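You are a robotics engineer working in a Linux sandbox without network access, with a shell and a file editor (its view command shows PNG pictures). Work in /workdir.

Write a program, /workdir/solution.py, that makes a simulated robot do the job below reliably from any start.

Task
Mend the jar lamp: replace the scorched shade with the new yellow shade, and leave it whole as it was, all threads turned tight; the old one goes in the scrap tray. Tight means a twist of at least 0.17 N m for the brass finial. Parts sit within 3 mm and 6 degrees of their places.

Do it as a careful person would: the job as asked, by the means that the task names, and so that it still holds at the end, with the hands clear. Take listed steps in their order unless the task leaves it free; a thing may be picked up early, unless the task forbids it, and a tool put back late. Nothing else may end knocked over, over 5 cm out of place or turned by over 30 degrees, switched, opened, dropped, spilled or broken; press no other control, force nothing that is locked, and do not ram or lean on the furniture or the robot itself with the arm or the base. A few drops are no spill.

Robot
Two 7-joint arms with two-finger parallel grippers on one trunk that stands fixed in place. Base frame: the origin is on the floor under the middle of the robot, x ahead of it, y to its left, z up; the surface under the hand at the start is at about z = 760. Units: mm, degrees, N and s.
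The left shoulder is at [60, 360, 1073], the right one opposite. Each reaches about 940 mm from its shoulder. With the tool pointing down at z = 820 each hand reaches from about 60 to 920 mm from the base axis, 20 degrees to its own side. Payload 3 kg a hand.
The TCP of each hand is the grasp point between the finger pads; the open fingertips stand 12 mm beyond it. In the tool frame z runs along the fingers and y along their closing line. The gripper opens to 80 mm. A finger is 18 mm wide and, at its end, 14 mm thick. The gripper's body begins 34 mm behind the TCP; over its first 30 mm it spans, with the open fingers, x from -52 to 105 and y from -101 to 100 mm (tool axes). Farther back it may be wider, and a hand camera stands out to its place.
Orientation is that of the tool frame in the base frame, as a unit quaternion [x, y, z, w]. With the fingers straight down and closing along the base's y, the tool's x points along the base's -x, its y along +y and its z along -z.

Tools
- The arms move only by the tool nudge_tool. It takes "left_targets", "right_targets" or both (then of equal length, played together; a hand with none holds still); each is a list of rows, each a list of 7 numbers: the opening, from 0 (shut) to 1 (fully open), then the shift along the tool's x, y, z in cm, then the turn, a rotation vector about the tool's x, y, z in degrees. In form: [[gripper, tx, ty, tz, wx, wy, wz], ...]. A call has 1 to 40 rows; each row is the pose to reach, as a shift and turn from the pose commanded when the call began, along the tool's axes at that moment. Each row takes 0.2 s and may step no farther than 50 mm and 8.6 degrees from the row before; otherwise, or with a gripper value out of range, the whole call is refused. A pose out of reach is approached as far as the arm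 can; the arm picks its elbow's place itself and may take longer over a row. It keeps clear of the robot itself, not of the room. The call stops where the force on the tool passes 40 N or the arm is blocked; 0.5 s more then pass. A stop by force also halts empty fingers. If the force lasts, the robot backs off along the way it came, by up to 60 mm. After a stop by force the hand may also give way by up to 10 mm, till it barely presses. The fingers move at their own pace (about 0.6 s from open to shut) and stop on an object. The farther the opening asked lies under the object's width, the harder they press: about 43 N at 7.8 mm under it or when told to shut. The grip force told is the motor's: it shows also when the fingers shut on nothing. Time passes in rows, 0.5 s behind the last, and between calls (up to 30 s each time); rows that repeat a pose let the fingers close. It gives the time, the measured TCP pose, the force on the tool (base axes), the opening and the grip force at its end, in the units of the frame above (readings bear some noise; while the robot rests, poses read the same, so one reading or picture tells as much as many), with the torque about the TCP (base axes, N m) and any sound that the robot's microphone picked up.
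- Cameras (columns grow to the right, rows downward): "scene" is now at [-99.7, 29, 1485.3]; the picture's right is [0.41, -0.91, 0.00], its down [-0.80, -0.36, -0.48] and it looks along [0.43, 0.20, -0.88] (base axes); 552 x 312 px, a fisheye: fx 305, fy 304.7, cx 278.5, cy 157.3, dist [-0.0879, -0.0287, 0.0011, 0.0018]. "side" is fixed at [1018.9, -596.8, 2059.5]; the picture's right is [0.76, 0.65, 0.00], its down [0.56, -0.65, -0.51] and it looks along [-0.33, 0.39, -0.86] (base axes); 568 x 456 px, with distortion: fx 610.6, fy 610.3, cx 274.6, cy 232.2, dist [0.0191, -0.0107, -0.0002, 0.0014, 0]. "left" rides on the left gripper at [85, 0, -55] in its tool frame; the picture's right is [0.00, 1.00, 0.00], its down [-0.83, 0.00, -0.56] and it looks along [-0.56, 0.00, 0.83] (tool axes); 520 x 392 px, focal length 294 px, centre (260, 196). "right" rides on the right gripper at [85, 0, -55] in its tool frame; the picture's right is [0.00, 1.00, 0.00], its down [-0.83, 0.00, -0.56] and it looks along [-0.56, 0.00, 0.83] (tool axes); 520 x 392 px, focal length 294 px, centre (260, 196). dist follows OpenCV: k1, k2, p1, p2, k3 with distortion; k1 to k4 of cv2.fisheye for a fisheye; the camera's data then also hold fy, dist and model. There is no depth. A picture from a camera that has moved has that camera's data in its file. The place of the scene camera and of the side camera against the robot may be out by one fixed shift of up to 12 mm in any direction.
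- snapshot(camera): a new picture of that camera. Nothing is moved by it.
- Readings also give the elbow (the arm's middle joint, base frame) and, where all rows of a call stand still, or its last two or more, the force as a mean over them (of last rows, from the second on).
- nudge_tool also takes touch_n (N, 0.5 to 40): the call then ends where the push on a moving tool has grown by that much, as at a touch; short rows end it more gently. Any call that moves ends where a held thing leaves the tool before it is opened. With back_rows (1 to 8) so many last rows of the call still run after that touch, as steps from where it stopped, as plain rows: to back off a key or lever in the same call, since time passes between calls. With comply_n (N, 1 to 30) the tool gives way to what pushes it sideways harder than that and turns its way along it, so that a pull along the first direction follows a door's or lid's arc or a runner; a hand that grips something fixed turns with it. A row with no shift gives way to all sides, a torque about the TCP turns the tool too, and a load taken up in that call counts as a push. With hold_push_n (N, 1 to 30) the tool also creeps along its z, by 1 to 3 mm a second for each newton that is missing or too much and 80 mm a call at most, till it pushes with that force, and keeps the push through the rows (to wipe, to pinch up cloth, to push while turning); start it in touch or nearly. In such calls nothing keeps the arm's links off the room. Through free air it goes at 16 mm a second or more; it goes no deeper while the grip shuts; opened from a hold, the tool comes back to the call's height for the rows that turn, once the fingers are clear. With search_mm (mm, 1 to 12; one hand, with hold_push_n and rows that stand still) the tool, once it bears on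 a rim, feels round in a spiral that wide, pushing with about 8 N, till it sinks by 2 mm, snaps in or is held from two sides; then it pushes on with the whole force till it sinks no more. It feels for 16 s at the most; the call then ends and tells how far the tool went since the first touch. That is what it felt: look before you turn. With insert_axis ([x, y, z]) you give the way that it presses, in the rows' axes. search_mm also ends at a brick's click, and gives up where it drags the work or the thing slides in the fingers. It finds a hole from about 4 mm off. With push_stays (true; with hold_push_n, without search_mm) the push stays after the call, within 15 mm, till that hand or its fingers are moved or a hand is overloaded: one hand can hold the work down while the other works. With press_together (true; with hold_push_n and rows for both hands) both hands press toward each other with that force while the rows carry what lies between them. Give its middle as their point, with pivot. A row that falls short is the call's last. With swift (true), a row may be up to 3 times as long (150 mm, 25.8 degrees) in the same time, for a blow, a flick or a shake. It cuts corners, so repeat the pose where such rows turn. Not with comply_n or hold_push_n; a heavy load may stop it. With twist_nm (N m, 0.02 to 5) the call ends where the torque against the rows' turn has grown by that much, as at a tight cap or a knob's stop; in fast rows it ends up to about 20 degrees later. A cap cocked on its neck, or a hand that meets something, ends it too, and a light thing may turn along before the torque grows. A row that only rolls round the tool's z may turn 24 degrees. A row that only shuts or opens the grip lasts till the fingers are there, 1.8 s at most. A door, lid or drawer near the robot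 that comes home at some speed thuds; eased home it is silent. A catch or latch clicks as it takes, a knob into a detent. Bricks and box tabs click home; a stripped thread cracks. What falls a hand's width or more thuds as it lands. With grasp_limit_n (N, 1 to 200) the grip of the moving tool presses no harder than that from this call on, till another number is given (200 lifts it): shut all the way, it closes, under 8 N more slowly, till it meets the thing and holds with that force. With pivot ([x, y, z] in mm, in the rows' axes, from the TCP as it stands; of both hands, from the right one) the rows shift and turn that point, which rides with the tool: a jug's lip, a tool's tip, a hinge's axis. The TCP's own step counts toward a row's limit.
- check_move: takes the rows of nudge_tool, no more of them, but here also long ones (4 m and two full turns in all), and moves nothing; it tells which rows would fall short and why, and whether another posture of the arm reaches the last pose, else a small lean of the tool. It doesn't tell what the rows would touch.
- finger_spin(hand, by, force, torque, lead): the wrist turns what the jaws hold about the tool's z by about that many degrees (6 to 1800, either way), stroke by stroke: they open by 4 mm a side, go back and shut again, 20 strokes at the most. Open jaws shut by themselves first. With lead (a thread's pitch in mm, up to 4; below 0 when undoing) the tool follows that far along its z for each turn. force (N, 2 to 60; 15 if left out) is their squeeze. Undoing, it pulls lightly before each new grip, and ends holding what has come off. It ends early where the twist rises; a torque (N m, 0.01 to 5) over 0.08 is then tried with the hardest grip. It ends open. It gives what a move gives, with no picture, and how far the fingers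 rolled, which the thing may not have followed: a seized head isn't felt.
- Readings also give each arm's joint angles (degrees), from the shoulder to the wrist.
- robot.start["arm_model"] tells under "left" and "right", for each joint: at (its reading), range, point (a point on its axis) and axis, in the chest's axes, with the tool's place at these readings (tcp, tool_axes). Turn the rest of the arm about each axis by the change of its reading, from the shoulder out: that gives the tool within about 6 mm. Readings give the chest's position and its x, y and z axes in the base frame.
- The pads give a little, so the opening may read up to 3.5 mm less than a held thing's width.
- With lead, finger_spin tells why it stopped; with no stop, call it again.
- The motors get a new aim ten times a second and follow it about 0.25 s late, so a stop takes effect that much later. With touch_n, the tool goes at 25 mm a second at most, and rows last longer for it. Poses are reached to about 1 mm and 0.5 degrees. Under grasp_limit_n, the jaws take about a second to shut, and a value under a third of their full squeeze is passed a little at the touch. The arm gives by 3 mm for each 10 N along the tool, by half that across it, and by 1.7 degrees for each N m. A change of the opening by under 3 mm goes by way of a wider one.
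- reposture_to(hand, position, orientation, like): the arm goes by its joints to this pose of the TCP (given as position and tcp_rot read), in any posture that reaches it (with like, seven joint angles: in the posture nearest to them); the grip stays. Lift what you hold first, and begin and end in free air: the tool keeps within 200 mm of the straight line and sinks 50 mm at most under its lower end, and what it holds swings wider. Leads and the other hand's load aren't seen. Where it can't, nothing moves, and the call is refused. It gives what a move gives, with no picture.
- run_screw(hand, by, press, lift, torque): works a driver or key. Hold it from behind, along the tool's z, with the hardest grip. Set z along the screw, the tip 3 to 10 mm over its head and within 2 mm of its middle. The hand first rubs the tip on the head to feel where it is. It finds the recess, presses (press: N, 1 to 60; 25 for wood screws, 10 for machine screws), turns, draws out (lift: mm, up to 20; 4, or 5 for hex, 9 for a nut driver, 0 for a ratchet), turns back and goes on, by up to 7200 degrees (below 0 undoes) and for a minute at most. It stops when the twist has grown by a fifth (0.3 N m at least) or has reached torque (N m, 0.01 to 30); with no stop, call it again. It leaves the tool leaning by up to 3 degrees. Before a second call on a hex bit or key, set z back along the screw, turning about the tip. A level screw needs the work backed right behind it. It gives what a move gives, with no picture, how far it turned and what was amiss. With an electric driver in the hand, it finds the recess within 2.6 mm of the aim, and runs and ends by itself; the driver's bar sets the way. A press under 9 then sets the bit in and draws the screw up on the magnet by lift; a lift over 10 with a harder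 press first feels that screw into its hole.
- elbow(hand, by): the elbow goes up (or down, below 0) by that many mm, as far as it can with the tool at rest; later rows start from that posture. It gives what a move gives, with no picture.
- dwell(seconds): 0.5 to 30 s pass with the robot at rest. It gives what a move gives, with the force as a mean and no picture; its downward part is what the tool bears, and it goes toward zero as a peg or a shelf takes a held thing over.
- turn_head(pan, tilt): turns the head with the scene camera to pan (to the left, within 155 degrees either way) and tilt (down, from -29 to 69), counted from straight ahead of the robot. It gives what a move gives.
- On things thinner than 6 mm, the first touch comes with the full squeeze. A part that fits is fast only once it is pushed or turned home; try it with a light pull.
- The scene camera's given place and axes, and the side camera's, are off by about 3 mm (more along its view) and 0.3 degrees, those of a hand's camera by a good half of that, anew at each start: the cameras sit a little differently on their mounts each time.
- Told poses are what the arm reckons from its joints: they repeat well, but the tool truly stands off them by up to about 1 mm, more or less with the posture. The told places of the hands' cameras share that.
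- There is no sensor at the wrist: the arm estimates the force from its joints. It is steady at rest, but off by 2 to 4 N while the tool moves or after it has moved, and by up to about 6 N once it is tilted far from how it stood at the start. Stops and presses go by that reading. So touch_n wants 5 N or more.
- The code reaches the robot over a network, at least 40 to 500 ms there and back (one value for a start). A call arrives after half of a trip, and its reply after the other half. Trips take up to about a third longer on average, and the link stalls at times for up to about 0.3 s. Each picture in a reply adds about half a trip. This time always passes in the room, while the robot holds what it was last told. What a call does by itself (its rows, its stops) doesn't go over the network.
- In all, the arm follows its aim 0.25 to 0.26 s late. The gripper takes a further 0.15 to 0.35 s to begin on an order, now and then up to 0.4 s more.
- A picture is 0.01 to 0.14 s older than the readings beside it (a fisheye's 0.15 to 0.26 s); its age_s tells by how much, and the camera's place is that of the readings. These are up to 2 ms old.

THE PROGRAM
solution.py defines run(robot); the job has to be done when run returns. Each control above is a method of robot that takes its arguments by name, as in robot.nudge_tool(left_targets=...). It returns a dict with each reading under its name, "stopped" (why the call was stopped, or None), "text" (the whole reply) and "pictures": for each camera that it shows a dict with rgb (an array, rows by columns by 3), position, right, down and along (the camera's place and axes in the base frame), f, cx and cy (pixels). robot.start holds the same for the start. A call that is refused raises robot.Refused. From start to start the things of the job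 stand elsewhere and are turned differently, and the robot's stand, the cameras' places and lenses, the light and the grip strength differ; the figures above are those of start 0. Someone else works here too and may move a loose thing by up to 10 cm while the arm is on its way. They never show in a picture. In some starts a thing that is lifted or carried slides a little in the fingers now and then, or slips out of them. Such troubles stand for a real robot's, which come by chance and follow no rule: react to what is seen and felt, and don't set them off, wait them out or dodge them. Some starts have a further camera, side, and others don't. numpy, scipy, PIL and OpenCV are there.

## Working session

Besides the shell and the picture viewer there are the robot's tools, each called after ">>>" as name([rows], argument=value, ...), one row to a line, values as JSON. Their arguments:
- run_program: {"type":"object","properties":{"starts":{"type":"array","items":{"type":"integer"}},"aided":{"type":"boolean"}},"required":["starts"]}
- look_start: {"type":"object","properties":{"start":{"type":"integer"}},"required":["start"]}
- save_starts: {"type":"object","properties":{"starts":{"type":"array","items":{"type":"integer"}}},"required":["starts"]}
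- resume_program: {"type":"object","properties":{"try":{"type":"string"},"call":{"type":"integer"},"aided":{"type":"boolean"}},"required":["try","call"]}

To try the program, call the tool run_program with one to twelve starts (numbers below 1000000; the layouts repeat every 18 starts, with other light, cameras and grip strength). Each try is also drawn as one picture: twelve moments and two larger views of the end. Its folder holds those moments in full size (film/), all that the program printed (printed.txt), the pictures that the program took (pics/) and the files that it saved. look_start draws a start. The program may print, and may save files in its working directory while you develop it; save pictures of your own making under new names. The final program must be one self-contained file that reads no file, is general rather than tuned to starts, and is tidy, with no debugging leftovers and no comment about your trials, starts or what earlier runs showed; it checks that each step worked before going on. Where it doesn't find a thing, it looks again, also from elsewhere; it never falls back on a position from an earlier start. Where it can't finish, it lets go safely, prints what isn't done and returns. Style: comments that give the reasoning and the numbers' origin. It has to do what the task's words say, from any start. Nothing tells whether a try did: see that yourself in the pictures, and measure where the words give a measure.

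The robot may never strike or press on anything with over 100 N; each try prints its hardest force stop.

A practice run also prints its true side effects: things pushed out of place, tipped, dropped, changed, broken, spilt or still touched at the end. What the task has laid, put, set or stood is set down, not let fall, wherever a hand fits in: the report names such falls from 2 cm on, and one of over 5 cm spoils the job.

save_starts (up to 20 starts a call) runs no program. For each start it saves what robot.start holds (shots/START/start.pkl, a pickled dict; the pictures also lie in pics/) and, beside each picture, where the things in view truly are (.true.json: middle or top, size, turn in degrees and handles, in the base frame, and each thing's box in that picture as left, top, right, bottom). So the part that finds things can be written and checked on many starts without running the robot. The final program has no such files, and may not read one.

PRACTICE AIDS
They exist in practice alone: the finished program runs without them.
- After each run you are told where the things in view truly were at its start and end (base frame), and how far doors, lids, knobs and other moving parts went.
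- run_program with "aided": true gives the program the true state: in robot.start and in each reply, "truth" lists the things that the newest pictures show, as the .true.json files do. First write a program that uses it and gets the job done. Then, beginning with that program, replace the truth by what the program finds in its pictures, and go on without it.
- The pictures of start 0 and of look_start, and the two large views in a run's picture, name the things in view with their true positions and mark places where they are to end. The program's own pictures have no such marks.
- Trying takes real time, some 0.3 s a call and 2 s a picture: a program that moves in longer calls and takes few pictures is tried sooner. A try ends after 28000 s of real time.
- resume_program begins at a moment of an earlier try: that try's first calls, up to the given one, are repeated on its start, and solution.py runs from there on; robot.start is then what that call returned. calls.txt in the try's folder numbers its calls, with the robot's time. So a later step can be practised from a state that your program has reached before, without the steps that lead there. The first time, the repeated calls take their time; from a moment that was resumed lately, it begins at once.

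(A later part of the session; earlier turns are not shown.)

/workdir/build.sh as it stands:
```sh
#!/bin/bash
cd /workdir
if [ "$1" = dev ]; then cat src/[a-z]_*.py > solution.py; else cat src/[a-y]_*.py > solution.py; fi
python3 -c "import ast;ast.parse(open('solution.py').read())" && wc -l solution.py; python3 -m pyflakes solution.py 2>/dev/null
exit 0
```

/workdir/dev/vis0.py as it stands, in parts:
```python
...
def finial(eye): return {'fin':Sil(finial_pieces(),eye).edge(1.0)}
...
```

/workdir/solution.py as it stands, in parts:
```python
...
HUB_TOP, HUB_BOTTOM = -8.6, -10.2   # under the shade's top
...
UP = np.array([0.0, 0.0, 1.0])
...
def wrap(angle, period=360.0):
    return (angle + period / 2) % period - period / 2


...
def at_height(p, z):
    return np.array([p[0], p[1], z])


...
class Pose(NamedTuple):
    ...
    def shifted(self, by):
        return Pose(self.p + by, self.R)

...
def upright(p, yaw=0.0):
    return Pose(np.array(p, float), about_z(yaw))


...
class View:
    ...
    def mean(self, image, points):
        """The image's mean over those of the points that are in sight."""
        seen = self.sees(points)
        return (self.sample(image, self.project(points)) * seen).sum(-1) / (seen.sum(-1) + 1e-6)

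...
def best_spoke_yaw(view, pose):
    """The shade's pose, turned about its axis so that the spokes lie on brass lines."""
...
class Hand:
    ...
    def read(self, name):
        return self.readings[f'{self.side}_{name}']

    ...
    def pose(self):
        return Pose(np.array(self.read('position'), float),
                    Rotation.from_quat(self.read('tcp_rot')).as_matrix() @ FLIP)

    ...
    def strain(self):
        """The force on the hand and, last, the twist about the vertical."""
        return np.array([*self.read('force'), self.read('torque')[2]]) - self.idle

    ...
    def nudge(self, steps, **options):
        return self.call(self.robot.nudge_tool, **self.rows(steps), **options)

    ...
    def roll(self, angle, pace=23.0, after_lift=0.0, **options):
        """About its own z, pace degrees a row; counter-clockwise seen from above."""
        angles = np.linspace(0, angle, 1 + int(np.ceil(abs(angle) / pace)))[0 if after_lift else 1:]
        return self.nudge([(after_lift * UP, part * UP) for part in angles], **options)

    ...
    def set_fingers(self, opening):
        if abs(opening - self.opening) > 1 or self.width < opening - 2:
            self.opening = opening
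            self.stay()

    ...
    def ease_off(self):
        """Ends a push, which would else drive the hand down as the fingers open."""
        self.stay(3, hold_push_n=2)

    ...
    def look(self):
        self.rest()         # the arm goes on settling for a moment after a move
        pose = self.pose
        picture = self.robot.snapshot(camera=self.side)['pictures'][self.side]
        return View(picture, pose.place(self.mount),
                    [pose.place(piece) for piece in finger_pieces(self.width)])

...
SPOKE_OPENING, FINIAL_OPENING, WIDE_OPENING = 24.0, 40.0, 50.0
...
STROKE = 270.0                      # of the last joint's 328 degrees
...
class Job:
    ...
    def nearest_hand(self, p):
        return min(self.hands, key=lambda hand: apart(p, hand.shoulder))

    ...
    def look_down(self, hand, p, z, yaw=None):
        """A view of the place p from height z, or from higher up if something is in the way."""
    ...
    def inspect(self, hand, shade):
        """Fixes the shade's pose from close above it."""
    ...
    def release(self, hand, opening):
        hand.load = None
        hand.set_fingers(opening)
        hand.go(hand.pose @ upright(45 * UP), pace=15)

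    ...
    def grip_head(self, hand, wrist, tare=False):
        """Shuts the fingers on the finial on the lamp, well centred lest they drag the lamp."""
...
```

>>> run_program(starts=[436,437,438,439,440,441,442,443,444,445,446,447])

```text
start 436: the program ran to its end; ended at 859 s after 636 calls; force stops 0; side effects: none; picture: runs/037_start436/film.png
truly, at the start (base frame, mm): blue jar lamp middle [637.0, 214.0, 849.0], turned -110.0 degrees; yellow shade middle [673.0, 424.0, 805.0], turned -96.0 degrees; brass finial middle [637.0, 214.0, 944.0], turned -110.0 degrees; scorched shade middle [637.0, 214.0, 890.0], turned -110.0 degrees; scrap tray top [691.0, -210.0, 764.0], turned -75.0 degrees; scrap tray middle [691.0, -210.0, 780.0], turned -75.0 degrees
truly, at the end (base frame, mm): blue jar lamp middle [638.0, 214.0, 849.0], turned -111.0 degrees; yellow shade middle [639.0, 213.0, 890.0], turned -112.0 degrees; brass finial middle [638.0, 214.0, 944.0], turned 163.0 degrees; scorched shade middle [689.0, -211.0, 809.0], turned 90.0 degrees; scrap tray top [691.0, -210.0, 764.0], turned -75.0 degrees
truly, parts that move: peg lever turns from 0 (shut) to 15 (open) degrees: 7.3 at the start, 7.3 to 7.3 on the way, 7.3 at the end; peg lever turns from 0 (shut) to 15 (open) degrees: 7.3 at the start, 7.3 to 7.3 on the way, 7.3 at the end; peg lever turns from 0 (shut) to 15 (open) degrees: -0 at the start, -0 to -0 on the way, -0 at the end; peg lever turns from 0 (shut) to 15 (open) degrees: -0 at the start, -0 to -0 on the way, -0 at the end; peg lever turns from 0 (shut) to 15 (open) degrees: -0 at the start, -0 to -0 on the way, -0 at the end; peg lever turns from 0 (shut) to 15 (open) degrees: -0 at the start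, -0 to -0 on the way, -0 at the end; peg lever turns from 0 (shut) to 15 (open) degrees: -0 at the start, -0 to -0 on the way, -0 at the end; peg lever turns from 0 (shut) to 15 (open) degrees: 7.3 at the start, -0 to 7.3 on the way, -0 at the end
Done: find the lamp, the yellow shade and the tray.
Done: take the finial off.
Done: put the scorched shade in the tray.
Done: seat the yellow shade on the lamp.
Setback: the finial has left the fingers.
Setback: the finial has left the fingers.
Setback: the finial has left the fingers.
The finial stood a twist of 0.41 N m.
Done: screw the finial on tight.
Done: check the lamp.

start 437: the program ran to its end; ended at 922 s after 549 calls; force stops 0; side effects: none; picture: runs/037_start437/film.png
truly, at the start (base frame, mm): blue jar lamp middle [631.0, 14.0, 849.0], turned -109.0 degrees; yellow shade middle [584.0, 277.0, 805.0], turned 73.0 degrees; brass finial middle [631.0, 14.0, 944.0], turned -109.0 degrees; scorched shade middle [631.0, 14.0, 890.0], turned -109.0 degrees; scrap tray top [604.0, -232.0, 764.0], turned -168.0 degrees; scrap tray middle [604.0, -232.0, 780.0], turned -168.0 degrees; clothes peg middle [907.0, -139.0, 910.0], turned 16.0 degrees; peg lever middle [912.0, -144.0, 907.0], turned to 7.3 degrees (shut 0.0, open 15.0); clothes peg middle [962.0, -291.0, 939.0], turned 26.0 degrees
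truly, at the end (base frame, mm): blue jar lamp middle [630.0, 13.0, 849.0], turned -109.0 degrees; yellow shade middle [630.0, 13.0, 890.0], turned 10.0 degrees; brass finial middle [630.0, 13.0, 944.0], turned 93.0 degrees; scorched shade middle [604.0, -232.0, 809.0], turned -30.0 degrees; scrap tray top [604.0, -232.0, 764.0], turned -168.0 degrees
truly, parts that move: peg lever turns from 0 (shut) to 15 (open) degrees: 7.3 at the start, 7.3 to 7.3 on the way, 7.3 at the end; peg lever turns from 0 (shut) to 15 (open) degrees: 7.3 at the start, 7.3 to 7.3 on the way, 7.3 at the end; peg lever turns from 0 (shut) to 15 (open) degrees: 7.3 at the start, 7.3 to 7.3 on the way, 7.3 at the end; peg lever turns from 0 (shut) to 15 (open) degrees: -0 at the start, -0 to -0 on the way, -0 at the end; kit box lid turns from 0 (shut) to 170 (open) degrees: 0 at the start, 0 to 0 on the way, 0 at the end; peg lever turns from 0 (shut) to 15 (open) degrees: -0 at the start, -0 to -0 on the way, -0 at the end; peg lever turns from 0 (shut) to 15 (open) degrees: -0 at the start, -0 to -0 on the way, -0 at the end; peg lever turns from 0 (shut) to 15 (open) degrees: -0 at the start, -0 to -0 on the way, -0 at the end
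Done: find the lamp, the yellow shade and the tray.
Done: take the finial off.
Done: put the scorched shade in the tray.
Done: seat the yellow shade on the lamp.
Setback: the finial is not where it seemed to be.
Setback: the finial has left the fingers.
The finial stood a twist of 0.37 N m.
Done: screw the finial on tight.
Done: check the lamp.

start 438: the program ran to its end; ended at 596 s after 471 calls; force stops 0; side effects: none; picture: runs/037_start438/film.png
truly, at the start (base frame, mm): blue jar lamp middle [583.0, 39.0, 849.0], turned -164.0 degrees; yellow shade middle [546.0, 240.0, 805.0], turned -119.0 degrees; brass finial middle [583.0, 39.0, 944.0], turned -164.0 degrees; scorched shade middle [583.0, 39.0, 890.0], turned -164.0 degrees; scrap tray top [592.0, -289.0, 764.0], turned -71.0 degrees; scrap tray middle [592.0, -289.0, 780.0], turned -71.0 degrees; clothes peg middle [769.0, -175.0, 765.0], turned 78.0 degrees; peg lever middle [776.0, -173.0, 765.0], turned to -0.0 degrees (shut 0.0, open 15.0); clothes peg middle [907.0, -39.0, 910.0], turned 16.0 degrees; peg lever middle [912.0, -44.0, 907.0], turned to 7.3 degrees (shut 0.0, open 15.0); clothes peg middle [962.0, -191.0, 939.0], turned 26.0 degrees; peg lever middle [963.0, -185.0, 934.0], turned to 7.3 degrees (shut 0.0, open 15.0); clothes peg middle [764.0, -330.0, 765.0], turned 60.0 degrees; peg lever middle [771.0, -330.0, 765.0], turned to -0.0 degrees (shut 0.0, open 15.0); clothes peg middle [840.0, -212.0, 774.0], turned 22.0 degrees; peg lever middle [846.0, -216.0, 774.0], turned to -0.0 degrees (shut 0.0, open 15.0)
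truly, at the end (base frame, mm): blue jar lamp middle [583.0, 38.0, 849.0], turned -165.0 degrees; yellow shade middle [583.0, 38.0, 890.0], turned -165.0 degrees; brass finial middle [583.0, 38.0, 944.0], turned 55.0 degrees; scorched shade middle [593.0, -287.0, 809.0], turned 90.0 degrees; scrap tray top [592.0, -289.0, 764.0], turned -71.0 degrees
truly, parts that move: peg lever turns from 0 (shut) to 15 (open) degrees: -0 at the start, -0 to -0 on the way, -0 at the end; peg lever turns from 0 (shut) to 15 (open) degrees: 7.3 at the start, 7.3 to 7.3 on the way, 7.3 at the end; peg lever turns from 0 (shut) to 15 (open) degrees: 7.3 at the start, 7.3 to 7.3 on the way, 7.3 at the end; peg lever turns from 0 (shut) to 15 (open) degrees: -0 at the start, -0 to -0 on the way, -0 at the end; peg lever turns from 0 (shut) to 15 (open) degrees: -0 at the start, -0 to -0 on the way, -0 at the end; peg lever turns from 0 (shut) to 15 (open) degrees: 7.3 at the start, 7.3 to 7.3 on the way, 7.3 at the end; peg lever turns from 0 (shut) to 15 (open) degrees: -0 at the start, -0 to -0 on the way, -0 at the end; peg lever turns from 0 (shut) to 15 (open) degrees: -0 at the start, -0 to -0 on the way, -0 at the end
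Done: find the lamp, the yellow shade and the tray.
Done: take the finial off.
Done: put the scorched shade in the tray.
Done: seat the yellow shade on the lamp.
The finial stood a twist of 0.36 N m.
Done: screw the finial on tight.
Done: check the lamp.

start 439: the program ran to its end; ended at 656 s after 487 calls; force stops 0; side effects: none; picture: runs/037_start439/film.png
truly, at the start (base frame, mm): blue jar lamp middle [586.0, -64.0, 849.0], turned -143.0 degrees; yellow shade middle [618.0, 161.0, 805.0], turned -169.0 degrees; brass finial middle [586.0, -64.0, 944.0], turned -143.0 degrees; scorched shade middle [586.0, -64.0, 890.0], turned -143.0 degrees; scrap tray top [612.0, -307.0, 764.0], turned -86.0 degrees; scrap tray middle [612.0, -307.0, 780.0], turned -86.0 degrees
truly, at the end (base frame, mm): blue jar lamp middle [586.0, -61.0, 849.0], turned -146.0 degrees; yellow shade middle [585.0, -60.0, 890.0], turned 94.0 degrees; brass finial middle [586.0, -61.0, 944.0], turned 100.0 degrees; scorched shade middle [612.0, -307.0, 809.0], turned 90.0 degrees; scrap tray top [612.0, -307.0, 764.0], turned -86.0 degrees
truly, parts that move: peg lever turns from 0 (shut) to 15 (open) degrees: -0 at the start, -0 to -0 on the way, -0 at the end; peg lever turns from 0 (shut) to 15 (open) degrees: 7.3 at the start, 7.3 to 7.3 on the way, 7.3 at the end; peg lever turns from 0 (shut) to 15 (open) degrees: 7.3 at the start, 7.3 to 7.3 on the way, 7.3 at the end; peg lever turns from 0 (shut) to 15 (open) degrees: -0 at the start, -0 to -0 on the way, -0 at the end; peg lever turns from 0 (shut) to 15 (open) degrees: -0 at the start, -0 to -0 on the way, -0 at the end; peg lever turns from 0 (shut) to 15 (open) degrees: -0 at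 the start, -0 to -0 on the way, -0 at the end; peg lever turns from 0 (shut) to 15 (open) degrees: -0 at the start, -0 to -0 on the way, -0 at the end; peg lever turns from 0 (shut) to 15 (open) degrees: -0 at the start, -0 to -0 on the way, -0 at the end
Done: find the lamp, the yellow shade and the tray.
Done: take the finial off.
Done: put the scorched shade in the tray.
Done: seat the yellow shade on the lamp.
The finial stood a twist of 0.26 N m.
Done: screw the finial on tight.
Done: check the lamp.

start 440: the program ran to its end; ended at 604 s after 415 calls; force stops 0; side effects: none; picture: runs/037_start440/film.png
truly, at the start (base frame, mm): blue jar lamp middle [696.0, -87.0, 849.0], turned -67.0 degrees; yellow shade middle [629.0, 116.0, 805.0], turned 24.0 degrees; brass finial middle [696.0, -87.0, 944.0], turned -67.0 degrees; scorched shade middle [696.0, -87.0, 890.0], turned -67.0 degrees; scrap tray top [669.0, -391.0, 764.0], turned -70.0 degrees; scrap tray middle [669.0, -391.0, 780.0], turned -70.0 degrees
truly, at the end (base frame, mm): blue jar lamp middle [696.0, -86.0, 849.0], turned -68.0 degrees; yellow shade middle [696.0, -87.0, 890.0], turned -68.0 degrees; brass finial middle [696.0, -86.0, 944.0], turned 171.0 degrees; scorched shade middle [667.0, -392.0, 809.0], turned -165.0 degrees; scrap tray top [669.0, -391.0, 764.0], turned -70.0 degrees
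truly, parts that move: peg lever turns from 0 (shut) to 15 (open) degrees: -0 at the start, -0 to -0 on the way, -0 at the end; peg lever turns from 0 (shut) to 15 (open) degrees: 7.3 at the start, 7.3 to 7.3 on the way, 7.3 at the end; peg lever turns from 0 (shut) to 15 (open) degrees: -0 at the start, -0 to -0 on the way, -0 at the end; peg lever turns from 0 (shut) to 15 (open) degrees: 7.3 at the start, 7.3 to 7.3 on the way, 7.3 at the end; peg lever turns from 0 (shut) to 15 (open) degrees: -0 at the start, -0 to -0 on the way, -0 at the end; peg lever turns from 0 (shut) to 15 (open) degrees: -0 at the start, -0 to -0 on the way, -0 at the end; peg lever turns from 0 (shut) to 15 (open) degrees: -0 at the start, -0 to -0 on the way, -0 at the end; peg lever turns from 0 (shut) to 15 (open) degrees: -0 at the start, -0 to -0 on the way, -0 at the end
Done: find the lamp, the yellow shade and the tray.
Done: take the finial off.
Done: put the scorched shade in the tray.
Done: seat the yellow shade on the lamp.
The finial stood a twist of 0.28 N m.
Done: screw the finial on tight.
Done: check the lamp.

start 441: the program ran to its end; ended at 915 s after 645 calls; force stops 0; side effects: none; picture: runs/037_start441/film.png
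truly, at the start (base frame, mm): blue jar lamp middle [573.0, 141.0, 849.0], turned -101.0 degrees; yellow shade middle [569.0, 339.0, 805.0], turned -168.0 degrees; brass finial middle [573.0, 141.0, 944.0], turned -101.0 degrees; scorched shade middle [573.0, 141.0, 890.0], turned -101.0 degrees; scrap tray top [539.0, -321.0, 764.0], turned -121.0 degrees
truly, at the end (base frame, mm): blue jar lamp middle [574.0, 141.0, 849.0], turned -102.0 degrees; yellow shade middle [573.0, 142.0, 890.0], turned 138.0 degrees; brass finial middle [574.0, 141.0, 944.0], turned 101.0 degrees; scorched shade middle [537.0, -320.0, 809.0], turned -30.0 degrees; scrap tray top [539.0, -321.0, 764.0], turned -121.0 degrees
truly, parts that move: peg lever turns from 0 (shut) to 15 (open) degrees: 7.3 at the start, 7.3 to 7.3 on the way, 7.3 at the end; peg lever turns from 0 (shut) to 15 (open) degrees: 7.3 at the start, 7.3 to 7.3 on the way, 7.3 at the end; peg lever turns from 0 (shut) to 15 (open) degrees: -0 at the start, -0 to -0 on the way, -0 at the end; peg lever turns from 0 (shut) to 15 (open) degrees: -0 at the start, -0 to -0 on the way, -0 at the end; peg lever turns from 0 (shut) to 15 (open) degrees: -0 at the start, -0 to -0 on the way, -0 at the end; peg lever turns from 0 (shut) to 15 (open) degrees: -0 at the start, -0 to -0 on the way, -0 at the end; peg lever turns from 0 (shut) to 15 (open) degrees: -0 at the start, -0 to -0 on the way, -0 at the end; peg lever turns from 0 (shut) to 15 (open) degrees: -0 at the start, -0 to -0 on the way, -0 at the end
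Done: find the lamp, the yellow shade and the tray.
Done: take the finial off.
Done: put the scorched shade in the tray.
Setback: the yellow shade has been moved.
Done: seat the yellow shade on the lamp.
The finial stood a twist of 0.35 N m.
Done: screw the finial on tight.
Done: check the lamp.

start 442: the program ran to its end; ended at 727 s after 409 calls; force stops 0; side effects: none; picture: runs/037_start442/film.png
truly, at the start (base frame, mm): blue jar lamp middle [757.0, 16.0, 849.0], turned -125.0 degrees; yellow shade middle [675.0, 332.0, 805.0], turned -139.0 degrees; brass finial middle [757.0, 16.0, 944.0], turned -125.0 degrees; scorched shade middle [757.0, 16.0, 890.0], turned -125.0 degrees; scrap tray top [679.0, -191.0, 764.0], turned -88.0 degrees; scrap tray middle [679.0, -191.0, 780.0], turned -88.0 degrees
truly, at the end (base frame, mm): blue jar lamp middle [758.0, 15.0, 849.0], turned -125.0 degrees; yellow shade middle [759.0, 15.0, 890.0], turned 114.0 degrees; brass finial middle [758.0, 15.0, 944.0], turned 130.0 degrees; scorched shade middle [679.0, -187.0, 809.0], turned 90.0 degrees; scrap tray top [679.0, -191.0, 764.0], turned -88.0 degrees
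truly, parts that move: peg lever turns from 0 (shut) to 15 (open) degrees: 7.3 at the start, 7.3 to 7.3 on the way, 7.3 at the end; peg lever turns from 0 (shut) to 15 (open) degrees: 7.3 at the start, 7.3 to 7.3 on the way, 7.3 at the end; peg lever turns from 0 (shut) to 15 (open) degrees: -0 at the start, -0 to -0 on the way, -0 at the end; peg lever turns from 0 (shut) to 15 (open) degrees: -0 at the start, -0 to -0 on the way, -0 at the end; kit box lid turns from 0 (shut) to 170 (open) degrees: 0 at the start, 0 to 0 on the way, 0 at the end; peg lever turns from 0 (shut) to 15 (open) degrees: -0 at the start, -0 to -0 on the way, -0 at the end; peg lever turns from 0 (shut) to 15 (open) degrees: -0 at the start, -0 to -0 on the way, -0 at the end; peg lever turns from 0 (shut) to 15 (open) degrees: -0 at the start, -0 to -0 on the way, -0 at the end
Done: find the lamp, the yellow shade and the tray.
Done: take the finial off.
Done: put the scorched shade in the tray.
Done: seat the yellow shade on the lamp.
The finial stood a twist of 0.33 N m.
Done: screw the finial on tight.
Done: check the lamp.

start 443: the program ran to its end; ended at 667 s after 545 calls; force stops 0; side effects: none; picture: runs/037_start443/film.png
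truly, at the start (base frame, mm): blue jar lamp middle [615.0, 48.0, 849.0], turned -98.0 degrees; yellow shade middle [651.0, 369.0, 805.0], turned 132.0 degrees; brass finial middle [615.0, 48.0, 944.0], turned -98.0 degrees; scorched shade middle [615.0, 48.0, 890.0], turned -98.0 degrees; scrap tray top [651.0, -291.0, 764.0], turned -75.0 degrees
truly, at the end (base frame, mm): blue jar lamp middle [615.0, 48.0, 849.0], turned -99.0 degrees; yellow shade middle [615.0, 49.0, 890.0], turned 20.0 degrees; brass finial middle [615.0, 48.0, 944.0], turned 26.0 degrees; scorched shade middle [648.0, -292.0, 809.0], turned -150.0 degrees; scrap tray top [651.0, -291.0, 764.0], turned -75.0 degrees
truly, parts that move: peg lever turns from 0 (shut) to 15 (open) degrees: -0 at the start, -0 to -0 on the way, -0 at the end; peg lever turns from 0 (shut) to 15 (open) degrees: 7.3 at the start, 7.3 to 7.3 on the way, 7.3 at the end; peg lever turns from 0 (shut) to 15 (open) degrees: 7.3 at the start, 7.3 to 7.3 on the way, 7.3 at the end; peg lever turns from 0 (shut) to 15 (open) degrees: -0 at the start, -0 to -0 on the way, -0 at the end; peg lever turns from 0 (shut) to 15 (open) degrees: -0 at the start, -0 to -0 on the way, -0 at the end; peg lever turns from 0 (shut) to 15 (open) degrees: -0 at the start, -0 to -0 on the way, -0 at the end; peg lever turns from 0 (shut) to 15 (open) degrees: -0 at the start, -0 to -0 on the way, -0 at the end; peg lever turns from 0 (shut) to 15 (open) degrees: -0 at the start, -0 to -0 on the way, -0 at the end
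Done: find the lamp, the yellow shade and the tray.
Done: take the finial off.
Done: put the scorched shade in the tray.
Done: seat the yellow shade on the lamp.
The finial stood a twist of 0.23 N m.
Done: screw the finial on tight.
Done: check the lamp.

start 444: the program ran to its end; ended at 743 s after 419 calls; force stops 0; side effects: none; picture: runs/037_start444/film.png
truly, at the start (base frame, mm): blue jar lamp middle [773.0, -45.0, 849.0], turned -135.0 degrees; yellow shade middle [702.0, 234.0, 805.0], turned -24.0 degrees; brass finial middle [773.0, -45.0, 944.0], turned -135.0 degrees; scorched shade middle [773.0, -45.0, 890.0], turned -135.0 degrees; scrap tray top [694.0, -359.0, 764.0], turned -90.0 degrees; scrap tray middle [694.0, -359.0, 780.0], turned -90.0 degrees
truly, at the end (base frame, mm): blue jar lamp middle [775.0, -45.0, 849.0], turned -137.0 degrees; yellow shade middle [776.0, -45.0, 890.0], turned -139.0 degrees; brass finial middle [775.0, -45.0, 944.0], turned 106.0 degrees; scorched shade middle [693.0, -360.0, 809.0], turned 75.0 degrees; scrap tray top [694.0, -359.0, 764.0], turned -90.0 degrees
truly, parts that move: peg lever turns from 0 (shut) to 15 (open) degrees: 7.3 at the start, 7.3 to 7.3 on the way, 7.3 at the end; peg lever turns from 0 (shut) to 15 (open) degrees: 7.3 at the start, 7.3 to 7.3 on the way, 7.3 at the end; peg lever turns from 0 (shut) to 15 (open) degrees: -0 at the start, -0 to -0 on the way, -0 at the end; peg lever turns from 0 (shut) to 15 (open) degrees: -0 at the start, -0 to -0 on the way, -0 at the end; peg lever turns from 0 (shut) to 15 (open) degrees: -0 at the start, -0 to -0 on the way, -0 at the end; peg lever turns from 0 (shut) to 15 (open) degrees: -0 at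 the start, -0 to -0 on the way, -0 at the end; peg lever turns from 0 (shut) to 15 (open) degrees: -0 at the start, -0 to -0 on the way, -0 at the end; peg lever turns from 0 (shut) to 15 (open) degrees: -0 at the start, -0 to -0 on the way, -0 at the end
Done: find the lamp, the yellow shade and the tray.
Done: take the finial off.
Done: put the scorched shade in the tray.
Done: seat the yellow shade on the lamp.
The finial stood a twist of 0.29 N m.
Done: screw the finial on tight.
Done: check the lamp.

start 445: the program ran to its end; ended at 828 s after 620 calls; force stops 0; side effects: none; picture: runs/037_start445/film.png
truly, at the start (base frame, mm): blue jar lamp middle [699.0, 15.0, 849.0], turned -102.0 degrees; yellow shade middle [701.0, 223.0, 805.0], turned -99.0 degrees; brass finial middle [699.0, 15.0, 944.0], turned -102.0 degrees; scorched shade middle [699.0, 15.0, 890.0], turned -102.0 degrees; scrap tray top [704.0, -462.0, 764.0], turned -102.0 degrees; scrap tray middle [704.0, -462.0, 780.0], turned -102.0 degrees
truly, at the end (base frame, mm): blue jar lamp middle [698.0, 14.0, 849.0], turned -102.0 degrees; yellow shade middle [697.0, 15.0, 890.0], turned -104.0 degrees; brass finial middle [698.0, 14.0, 944.0], turned -172.0 degrees; scorched shade middle [700.0, -460.0, 809.0], turned -165.0 degrees; scrap tray top [704.0, -462.0, 764.0], turned -102.0 degrees
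truly, parts that move: peg lever turns from 0 (shut) to 15 (open) degrees: 7.3 at the start, 7.3 to 7.3 on the way, 7.3 at the end; peg lever turns from 0 (shut) to 15 (open) degrees: 7.3 at the start, 7.3 to 7.3 on the way, 7.3 at the end; peg lever turns from 0 (shut) to 15 (open) degrees: -0 at the start, -0 to -0 on the way, -0 at the end; peg lever turns from 0 (shut) to 15 (open) degrees: -0 at the start, -0 to -0 on the way, -0 at the end; peg lever turns from 0 (shut) to 15 (open) degrees: -0 at the start, -0 to -0 on the way, -0 at the end; peg lever turns from 0 (shut) to 15 (open) degrees: -0 at the start, -0 to -0 on the way, -0 at the end; peg lever turns from 0 (shut) to 15 (open) degrees: -0 at the start, -0 to -0 on the way, -0 at the end; peg lever turns from 0 (shut) to 15 (open) degrees: -0 at the start, -0 to -0 on the way, -0 at the end
Done: find the lamp, the yellow shade and the tray.
Done: take the finial off.
Done: put the scorched shade in the tray.
Setback: the yellow shade has left the fingers.
Setback: the yellow shade has been moved.
Done: seat the yellow shade on the lamp.
The finial stood a twist of 0.25 N m.
Done: screw the finial on tight.
Done: check the lamp.

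start 446: the program ran to its end; ended at 654 s after 445 calls; force stops 0; side effects: none; picture: runs/037_start446/film.png
truly, at the start (base frame, mm): blue jar lamp middle [804.0, -77.0, 849.0], turned 179.0 degrees; yellow shade middle [617.0, 1.0, 805.0], turned -130.0 degrees; brass finial middle [804.0, -77.0, 944.0], turned 179.0 degrees; scorched shade middle [804.0, -77.0, 890.0], turned 179.0 degrees; scrap tray top [656.0, -462.0, 764.0], turned -101.0 degrees
truly, at the end (base frame, mm): blue jar lamp middle [805.0, -77.0, 849.0], turned 178.0 degrees; yellow shade middle [805.0, -76.0, 890.0], turned 57.0 degrees; brass finial middle [805.0, -77.0, 944.0], turned 2.0 degrees; scorched shade middle [657.0, -462.0, 809.0], turned 75.0 degrees; scrap tray top [656.0, -462.0, 764.0], turned -101.0 degrees
truly, parts that move: peg lever turns from 0 (shut) to 15 (open) degrees: 7.3 at the start, 7.3 to 7.3 on the way, 7.3 at the end; peg lever turns from 0 (shut) to 15 (open) degrees: 7.3 at the start, 7.3 to 7.3 on the way, 7.3 at the end; peg lever turns from 0 (shut) to 15 (open) degrees: -0 at the start, -0 to -0 on the way, -0 at the end; peg lever turns from 0 (shut) to 15 (open) degrees: -0 at the start, -0 to -0 on the way, -0 at the end; peg lever turns from 0 (shut) to 15 (open) degrees: 7.3 at the start, 7.3 to 7.3 on the way, 7.3 at the end; peg lever turns from 0 (shut) to 15 (open) degrees: -0 at the start, -0 to -0 on the way, -0 at the end; peg lever turns from 0 (shut) to 15 (open) degrees: -0 at the start, -0 to -0 on the way, -0 at the end; peg lever turns from 0 (shut) to 15 (open) degrees: -0 at the start, -0 to -0 on the way, -0 at the end
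Done: find the lamp, the yellow shade and the tray.
Done: take the finial off.
Done: put the scorched shade in the tray.
Done: seat the yellow shade on the lamp.
The finial stood a twist of 0.36 N m.
Done: screw the finial on tight.
Done: check the lamp.

start 447: the program ran to its end; ended at 589 s after 426 calls; force stops 0; side effects: none; picture: runs/037_start447/film.png
truly, at the start (base frame, mm): blue jar lamp middle [674.0, -45.0, 849.0], turned -43.0 degrees; yellow shade middle [593.0, 237.0, 805.0], turned -180.0 degrees; brass finial middle [674.0, -45.0, 944.0], turned -43.0 degrees; scorched shade middle [674.0, -45.0, 890.0], turned -43.0 degrees; scrap tray top [563.0, -306.0, 764.0], turned -76.0 degrees; scrap tray middle [563.0, -306.0, 780.0], turned -76.0 degrees; nozzle cap middle [972.0, 243.0, 934.0], turned -63.0 degrees; clothes peg middle [769.0, -175.0, 765.0], turned 78.0 degrees; glue nozzle middle [972.0, 243.0, 919.0], turned -63.0 degrees; peg lever middle [776.0, -173.0, 765.0], turned to -0.0 degrees (shut 0.0, open 15.0); clothes peg middle [764.0, -330.0, 765.0], turned 60.0 degrees; tucking tool middle [786.0, 218.0, 765.0], turned -65.0 degrees; peg lever middle [771.0, -330.0, 765.0], turned to -0.0 degrees (shut 0.0, open 15.0); clothes peg middle [962.0, -191.0, 939.0], turned 26.0 degrees; peg lever middle [963.0, -185.0, 934.0], turned to 7.3 degrees (shut 0.0, open 15.0); clothes peg middle [840.0, -212.0, 774.0], turned 22.0 degrees
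truly, at the end (base frame, mm): blue jar lamp middle [672.0, -43.0, 849.0], turned -46.0 degrees; yellow shade middle [672.0, -42.0, 890.0], turned -47.0 degrees; brass finial middle [672.0, -43.0, 944.0], turned -64.0 degrees; scorched shade middle [560.0, -308.0, 809.0], turned -150.0 degrees; scrap tray top [563.0, -306.0, 764.0], turned -76.0 degrees
truly, parts that move: peg lever turns from 0 (shut) to 15 (open) degrees: -0 at the start, -0 to -0 on the way, -0 at the end; peg lever turns from 0 (shut) to 15 (open) degrees: -0 at the start, -0 to -0 on the way, -0 at the end; peg lever turns from 0 (shut) to 15 (open) degrees: 7.3 at the start, 7.3 to 7.3 on the way, 7.3 at the end; peg lever turns from 0 (shut) to 15 (open) degrees: 7.3 at the start, 7.3 to 7.3 on the way, 7.3 at the end; peg lever turns from 0 (shut) to 15 (open) degrees: 7.3 at the start, 7.3 to 7.3 on the way, 7.3 at the end; peg lever turns from 0 (shut) to 15 (open) degrees: -0 at the start, -0 to -0 on the way, -0 at the end; peg lever turns from 0 (shut) to 15 (open) degrees: -0 at the start, -0 to -0 on the way, -0 at the end; peg lever turns from 0 (shut) to 15 (open) degrees: -0 at the start, -0 to -0 on the way, -0 at the end
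Done: find the lamp, the yellow shade and the tray.
Done: take the finial off.
Done: put the scorched shade in the tray.
Done: seat the yellow shade on the lamp.
The finial stood a twist of 0.27 N m.
Done: screw the finial on tight.
Done: check the lamp.
```

View /workdir/runs/037_start436/film.png

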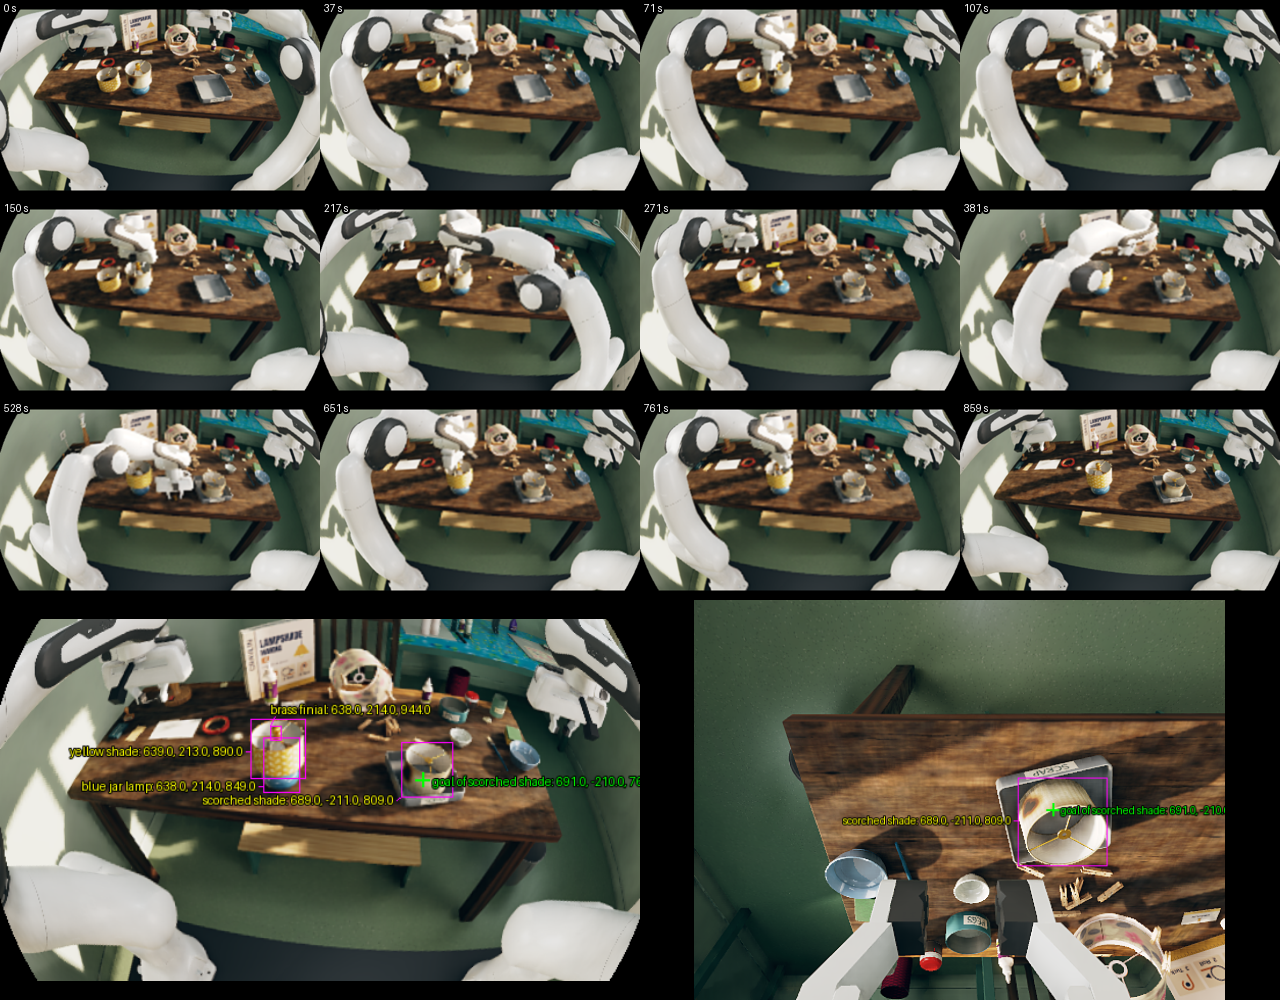

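```bash
cd /workdir && cp solution.py dev/solution_037.py && ls runs/037_start443/film runs/037_start443/pics | tail -30 | tr '\n' ' '; python3 -c "
from PIL import Image
print(Image.open('runs/037_start443/film.png').size)"; cat dev/t54.py
```

```text
502_left.json 502_left.png 510_left.json 510_left.png 513_left.json 513_left.png 516_left.json 516_left.png 519_left.json 519_left.png 522_left.json 522_left.png 529_left.json 529_left.png 547_left.json 547_left.png 550_left.json 550_left.png 553_left.json 553_left.png 556_left.json 556_left.png 562_left.json 562_left.png 581_left.json 581_left.png 586_left.json 586_left.png 593_left.json 593_left.png (1280, 1000)
import re,glob,os,sys,numpy as np
for d in sorted(glob.glob('/workdir/runs/0*')):
    if int(os.path.basename(d)[:3])<int(sys.argv[1]) or not os.path.exists(d+'/log.txt'): continue
    L=open(d+'/log.txt').read().split('\n')
    on=False; mode=None; out=[]; cur=[]
    for l in L:
        if '>> screw_down' in l: on=True
        if not on: continue
        if '>> tare' in l: mode='tare'; cur=[]
        elif ' idle ' in l: out.append(('tare',cur)); mode=None
        elif '>> tighten' in l: mode='t'; cur=[]
        elif ' reached ' in l: out.append(('T',cur[3:],l.split()[-1][:4])); mode=None
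        elif mode and ' rows ' in l and (mode=='tare' or 'push_stays' in l):
            cur.append(float(re.search(r'Tz (\S+)',l)[1]))
    s=os.path.basename(d)[:12]+' '
    for o in out:
        c=np.array(o[1])
        if o[0]=='tare': s+=f' tare {c.mean():.2f}±{c.std():.2f};'
        elif o[2]=='None': s+=f' free[{len(c)}] {c[:8].mean():.2f}..{c[-8:].mean():.2f}±{c.std():.2f};'
        else: s+=f' END[{len(c)}] '+(f'pre {c[:-6].mean():.2f} ' if len(c)>8 else '')+' '.join(f'{x:.2f}' for x in c[-7:])+f' => {o[2]};'
    if out: print(s)
```

```bash
cd /workdir && python3 dev/t54.py 33 | cut -c1-420; for d in runs/033_* runs/034_*; do echo -n "$(basename $d | cut -c10-) $(grep -o 'w 2[34].[0-9] [0-9.]*' $d/log.txt | tail -1 | cut -d' ' -f3); "; done
```

```text
033_start412  tare 0.10±0.03; free[30] 0.08..0.16±0.06; END[29] pre 0.17 0.26 0.30 0.37 0.48 0.54 0.55 0.44 => 0.34;
033_start413  tare 0.05±0.05; free[31] 0.05..0.03±0.05; free[30] 0.05..0.05±0.05; END[8] 0.40 0.33 0.26 0.42 0.48 0.30 0.34 => 0.32;
033_start414  tare -0.12±0.04; free[31] -0.11..-0.04±0.05; free[35] 0.03..-0.05±0.06; END[9] pre 0.14 0.07 0.14 0.18 0.20 0.20 0.10 0.35 => 0.25;
033_start415  tare 0.00±0.03; free[30] -0.07..-0.04±0.07; free[32] -0.01..-0.05±0.08; END[7] 0.08 0.28 0.24 0.34 0.29 0.12 0.20 => 0.23; tare 0.03±0.05; END[4] 0.20 0.23 0.23 0.20 => 0.18; tare -0.09±0.05; END[4] 0.06 0.12 0.12 0.11 => 0.19;
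033_start416  tare -0.18±0.07; free[33] -0.12..-0.18±0.10; free[33] -0.21..-0.13±0.11; END[5] -0.09 0.11 0.24 0.34 0.17 => 0.35;
033_start417  tare -0.04±0.08; free[32] -0.02..0.05±0.09; free[34] 0.03..-0.01±0.09; free[32] -0.02..-0.02±0.09; END[3] 0.32 0.46 0.36 => 0.36;
033_start418  tare 0.04±0.03; free[31] 0.06..0.08±0.07; free[31] 0.05..0.08±0.07; END[21] pre 0.03 0.20 0.26 0.29 0.25 0.36 0.43 0.58 => 0.35;
033_start419  tare -0.05±0.07; free[30] -0.03..-0.01±0.05; free[30] -0.01..-0.01±0.05; END[10] pre 0.18 0.26 0.31 0.31 0.25 0.26 0.36 0.30 => 0.29;
033_start420  tare -0.08±0.03; free[31] -0.00..-0.04±0.05; free[31] -0.02..-0.01±0.06; END[8] 0.28 0.25 0.23 0.39 0.41 0.29 0.33 => 0.35;
033_start421  tare -0.18±0.07; free[31] -0.15..-0.10±0.06; END[10] pre 0.00 0.05 0.18 0.10 0.20 -0.01 0.19 0.04 => 0.22; tare -0.17±0.02; END[4] 0.03 0.10 0.14 0.08 => 0.26;
033_start422  tare -0.05±0.06; free[31] -0.09..-0.05±0.07; free[30] -0.06..-0.10±0.06; END[9] pre 0.10 0.21 0.29 0.36 0.21 0.14 0.30 0.29 => 0.27;
033_start423  tare 0.02±0.05; free[31] -0.01..0.02±0.07; free[32] 0.05..0.07±0.07; END[9] pre 0.25 0.29 0.34 0.25 0.32 0.15 0.20 0.36 => 0.21; tare -0.04±0.05; END[4] 0.05 0.40 0.43 0.28 => 0.32;
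034_start424  tare -0.06±0.05; free[33] -0.05..0.01±0.09; free[32] -0.10..-0.01±0.08; END[7] 0.17 0.22 0.35 0.41 0.23 0.39 0.41 => 0.35;
034_start425  tare 0.02±0.05; free[34] 0.01..0.09±0.07; free[32] 0.09..0.03±0.07; END[7] 0.21 0.30 0.17 0.19 0.30 0.24 0.08 => 0.13; tare 0.00±0.03; END[3] 0.38 0.54 0.47 => 0.46;
034_start427  tare -0.11±0.06; free[31] -0.11..-0.14±0.07; free[30] -0.08..-0.07±0.05; END[8] 0.14 0.14 0.42 0.11 0.15 0.15 0.32 => 0.27;
034_start428  tare -0.01±0.07; free[35] 0.03..0.06±0.10; END[10] pre 0.25 0.26 0.21 0.24 0.29 0.37 0.24 0.38 => 0.20; tare 0.07±0.08; END[4] 0.47 0.39 0.17 0.27 => 0.25;
034_start429  tare 0.03±0.05; free[30] -0.01..0.01±0.04; END[6] 0.07 0.16 0.20 0.47 0.40 0.51 => 0.36;
034_start430  tare -0.05±0.05; free[30] -0.06..-0.08±0.08; free[30] -0.07..-0.12±0.08; free[31] -0.07..-0.03±0.06; END[6] 0.14 0.12 0.22 0.34 0.38 0.38 => 0.37;
034_start431  tare -0.13±0.01; free[37] -0.01..-0.02±0.06; free[34] 0.02..-0.10±0.06; END[5] 0.12 0.17 0.29 0.36 0.47 => 0.34;
034_start432  tare 0.10±0.04; free[31] 0.16..0.12±0.06; END[9] pre 0.34 0.39 0.34 0.37 0.40 0.35 0.38 0.49 => 0.24; tare 0.12±0.07; END[3] 0.23 0.54 0.63 => 0.34;
034_start433  tare 0.02±0.05; free[31] 0.04..0.05±0.06; END[7] 0.13 0.32 0.28 0.24 0.35 0.21 0.24 => 0.22; tare 0.04±0.08; END[3] 0.36 0.24 0.35 => 0.27;
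034_start434  tare -0.03±0.02; free[35] 0.07..0.07±0.06; free[39] 0.12..0.13±0.05; END[7] 0.25 0.27 0.36 0.23 0.19 0.48 0.34 => 0.21; tare 0.06±0.03; END[5] 0.26 0.40 0.41 0.35 0.32 => 0.31;
034_start435  tare 0.00±0.02; free[31] 0.05..0.05±0.08; free[31] -0.00..0.03±0.07; END[8] 0.23 0.33 0.37 0.27 0.20 0.32 0.45 => 0.27;
035_start426  tare 0.06±0.09; free[32] 0.14..0.09±0.06; END[10] pre 0.31 0.40 0.37 0.36 0.43 0.38 0.41 0.50 => 0.29;
412 44.1; 413 32.6; 414 37.3; 415 31.8; 416 33.3; 417 42.0; 418 42.9; 419 33.3; 420 38.7; 421 33.8; 422 39.3; 423 44.3; 424 ; 425 32.9; 426 36.1; 427 43.6; 428 34.6; 429 43.7; 430 39.5; 431 42.8; 432 38.2; 433 45.3; 434 32.0; 435 42.2; 
```

```bash
cd /workdir && tail -3 runs/037_start443/calls.txt; cat > dev/res443.py <<'E'

# ---- dev only: measure how tight the finial of a finished try is
def _run(robot):
    job = Job(robot)
    for h in job.hands: h.opening = h.width if h.width < 78 else 80.0
    job.lamp = job.new.pose = upright([LX, LY, 935.0], LYAW)
    job.old.pose = upright([TX, TY, 854.0], 0); job.tray = upright([TX, TY, 800.0], 0)
    job.finial.pose = job.lamp.shifted(HUB_TOP * UP); job.depth = 800
    hand = job.nearest_hand(job.lamp.p)
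    v = job.look_down(hand, job.lamp.p, 1000)
    job.lamp = job.new.pose = best_spoke_yaw(v, job.lamp)
    job.inspect(hand, job.new)
    def rel():
        hand.look(); return _T['brass finial']['yaw'], _T['blue jar lamp']['yaw'], _T['brass finial']['centre']
    for push in PUSHES:
        job.grip_head(hand, STROKE / 2, tare=True)
        print('push', push, 'grip', hand.read('grip_force'), 'before', rel())
        def bear(angle):
            aside = hand.pose.R.T @ at_height(0.1 * hand.strain, 0)
            hand.nudge([(aside, share * angle * UP) for share in (1 / 3, 2 / 3, 1)], push_stays=True, hold_push_n=float(push or np.clip(hand.read('grip_force') / 2, 8, 18)))
        for _ in range(3): bear(0)
        top = hand.pose.p[2]; yaw0 = _T['blue jar lamp']['yaw']
        for k in range(6):
            T = []
            for _ in range(6): bear(-2); T.append(hand.strain[3])
            r = rel(); print('   ', np.round(T, 2), round(np.mean(T), 3), 'slid', round(top - hand.pose.p[2], 1), r)
            if top - hand.pose.p[2] > 4 or abs(wrap(r[1] - yaw0)) > 7: break
        hand.ease_off()
        hand.set_fingers(FINIAL_OPENING)
        T = []
        for _ in range(20): hand.roll(-1); T.append(hand.strain[3])
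        print('    open, same posture', round(np.mean(T), 3), '+-', round(np.std(T), 3))
    job.release(hand, FINIAL_OPENING)
E
./build.sh dev; cat dev/res443.py >> solution.py; echo "LX,LY,LYAW,TX,TY=615,48,20,648,-292; PUSHES=(0,8,0,12)" >> solution.py
```

```text
543 662.7 s snapshot
544 663.8 s nudge_tool
545 666.9 s nudge_tool
1914 solution.py
```

>>> resume_program(try="037_start443", call=545, aided=true)

```text
start 443: the program ran to its end; ended at 998 s after 350 calls; force stops 0; side effects: none; picture: runs/038_start443/film.png
truly, at the start (base frame, mm): blue jar lamp middle [615.0, 48.0, 849.0], turned -98.0 degrees; yellow shade middle [651.0, 369.0, 805.0], turned 132.0 degrees; brass finial middle [615.0, 48.0, 944.0], turned -98.0 degrees; scorched shade middle [615.0, 48.0, 890.0], turned -98.0 degrees; scrap tray top [651.0, -291.0, 764.0], turned -75.0 degrees
truly, at the end (base frame, mm): blue jar lamp middle [613.0, 45.0, 849.0], turned -117.0 degrees; yellow shade middle [613.0, 46.0, 890.0], turned 2.0 degrees; brass finial middle [613.0, 45.0, 944.0], turned -9.0 degrees; scorched shade middle [648.0, -292.0, 809.0], turned -150.0 degrees; scrap tray top [651.0, -291.0, 764.0], turned -75.0 degrees; clothes peg middle [819.0, -75.0, 765.0], turned 78.0 degrees; peg lever middle [826.0, -73.0, 765.0], turned to -0.0 degrees (shut 0.0, open 15.0); clothes peg middle [957.0, 61.0, 910.0], turned 16.0 degrees; peg lever middle [962.0, 56.0, 907.0], turned to 7.3 degrees (shut 0.0, open 15.0); peg lever middle [898.0, -29.0, 765.0], turned to -0.0 degrees (shut 0.0, open 15.0); clothes peg middle [898.0, -21.0, 765.0], turned -31.0 degrees; clothes peg middle [953.0, 71.0, 846.0], turned 19.0 degrees; peg lever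 middle [958.0, 65.0, 847.0], turned to 7.3 degrees (shut 0.0, open 15.0); clothes peg middle [884.0, -105.0, 765.0], turned 0.0 degrees; clothes peg middle [890.0, -112.0, 774.0], turned 22.0 degrees; peg lever middle [888.0, -111.0, 765.0], turned to -0.0 degrees (shut 0.0, open 15.0)
truly, parts that move: peg lever turns from 0 (shut) to 15 (open) degrees: -0 at the start, -0 to -0 on the way, -0 at the end; peg lever turns from 0 (shut) to 15 (open) degrees: 7.3 at the start, 7.3 to 7.3 on the way, 7.3 at the end; peg lever turns from 0 (shut) to 15 (open) degrees: 7.3 at the start, 7.3 to 7.3 on the way, 7.3 at the end; peg lever turns from 0 (shut) to 15 (open) degrees: -0 at the start, -0 to -0 on the way, -0 at the end; peg lever turns from 0 (shut) to 15 (open) degrees: -0 at the start, -0 to -0 on the way, -0 at the end; peg lever turns from 0 (shut) to 15 (open) degrees: -0 at the start, -0 to -0 on the way, -0 at the end; peg lever turns from 0 (shut) to 15 (open) degrees: -0 at the start, -0 to -0 on the way, -0 at the end; peg lever turns from 0 (shut) to 15 (open) degrees: -0 at the start, -0 to -0 on the way, -0 at the end
push 0 grip 35.0 before (26.0, -99.0, [615.0, 48.0, 944.0])
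    [0.41 0.36 0.43 0.34 0.38 0.44] 0.392 slid 1.1 (25.0, -100.0, [615.0, 48.0, 944.0])
    [0.2  0.4  0.33 0.44 0.35 0.25] 0.327 slid 2.5 (23.0, -100.0, [615.0, 48.0, 944.0])
    [0.28 0.27 0.39 0.43 0.52 0.49] 0.396 slid 3.5 (21.0, -100.0, [615.0, 48.0, 944.0])
    [0.46 0.5  0.4  0.36 0.31 0.35] 0.396 slid 4.9 (20.0, -100.0, [615.0, 48.0, 944.0])
    open, same posture 0.093 +- 0.115
push 8 grip 35.0 before (19.0, -101.0, [615.0, 48.0, 944.0])
    [0.4  0.44 0.39 0.43 0.45 0.32] 0.407 slid 0.4 (17.0, -102.0, [616.0, 48.0, 944.0])
    [0.22 0.14 0.33 0.17 0.21 0.29] 0.229 slid 0.8 (14.0, -103.0, [615.0, 47.0, 944.0])
    [0.07 0.09 0.08 0.15 0.18 0.22] 0.134 slid 1.5 (12.0, -105.0, [616.0, 47.0, 944.0])
    [0.18 0.3  0.25 0.19 0.25 0.34] 0.254 slid 2.2 (9.0, -106.0, [615.0, 47.0, 944.0])
    [0.28 0.3  0.16 0.11 0.12 0.02] 0.167 slid 3.0 (8.0, -107.0, [615.0, 47.0, 944.0])
    [0.07 0.01 0.25 0.14 0.34 0.41] 0.205 slid 3.5 (4.0, -110.0, [615.0, 46.0, 944.0])
    open, same posture 0.032 +- 0.107
push 0 grip 35.1 before (3.0, -110.0, [615.0, 46.0, 944.0])
    [0.25 0.42 0.41 0.37 0.38 0.41] 0.37 slid 1.5 (2.0, -110.0, [615.0, 46.0, 944.0])
    [0.3  0.29 0.37 0.17 0.33 0.4 ] 0.307 slid 2.8 (1.0, -111.0, [615.0, 46.0, 944.0])
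    [0.39 0.41 0.47 0.35 0.4  0.39] 0.399 slid 4.0 (0.0, -111.0, [615.0, 46.0, 944.0])
    [0.44 0.42 0.51 0.48 0.35 0.28] 0.41 slid 5.0 (-1.0, -111.0, [615.0, 46.0, 944.0])
    open, same posture 0.138 +- 0.068
push 12 grip 34.8 before (-1.0, -111.0, [615.0, 46.0, 944.0])
    [0.4  0.47 0.54 0.46 0.37 0.28] 0.424 slid 0.9 (-2.0, -112.0, [615.0, 46.0, 944.0])
    [0.2  0.17 0.24 0.39 0.21 0.42] 0.276 slid 1.9 (-4.0, -113.0, [614.0, 46.0, 944.0])
    [0.43 0.52 0.46 0.45 0.39 0.32] 0.432 slid 2.7 (-5.0, -114.0, [614.0, 45.0, 944.0])
    [0.35 0.46 0.28 0.41 0.37 0.45] 0.391 slid 3.5 (-8.0, -116.0, [613.0, 45.0, 944.0])
    [0.33 0.33 0.26 0.13 0.15 0.24] 0.244 slid 4.4 (-9.0, -117.0, [613.0, 45.0, 944.0])
    open, same posture -0.002 +- 0.068
calls 350 views 33 t 998.4
```

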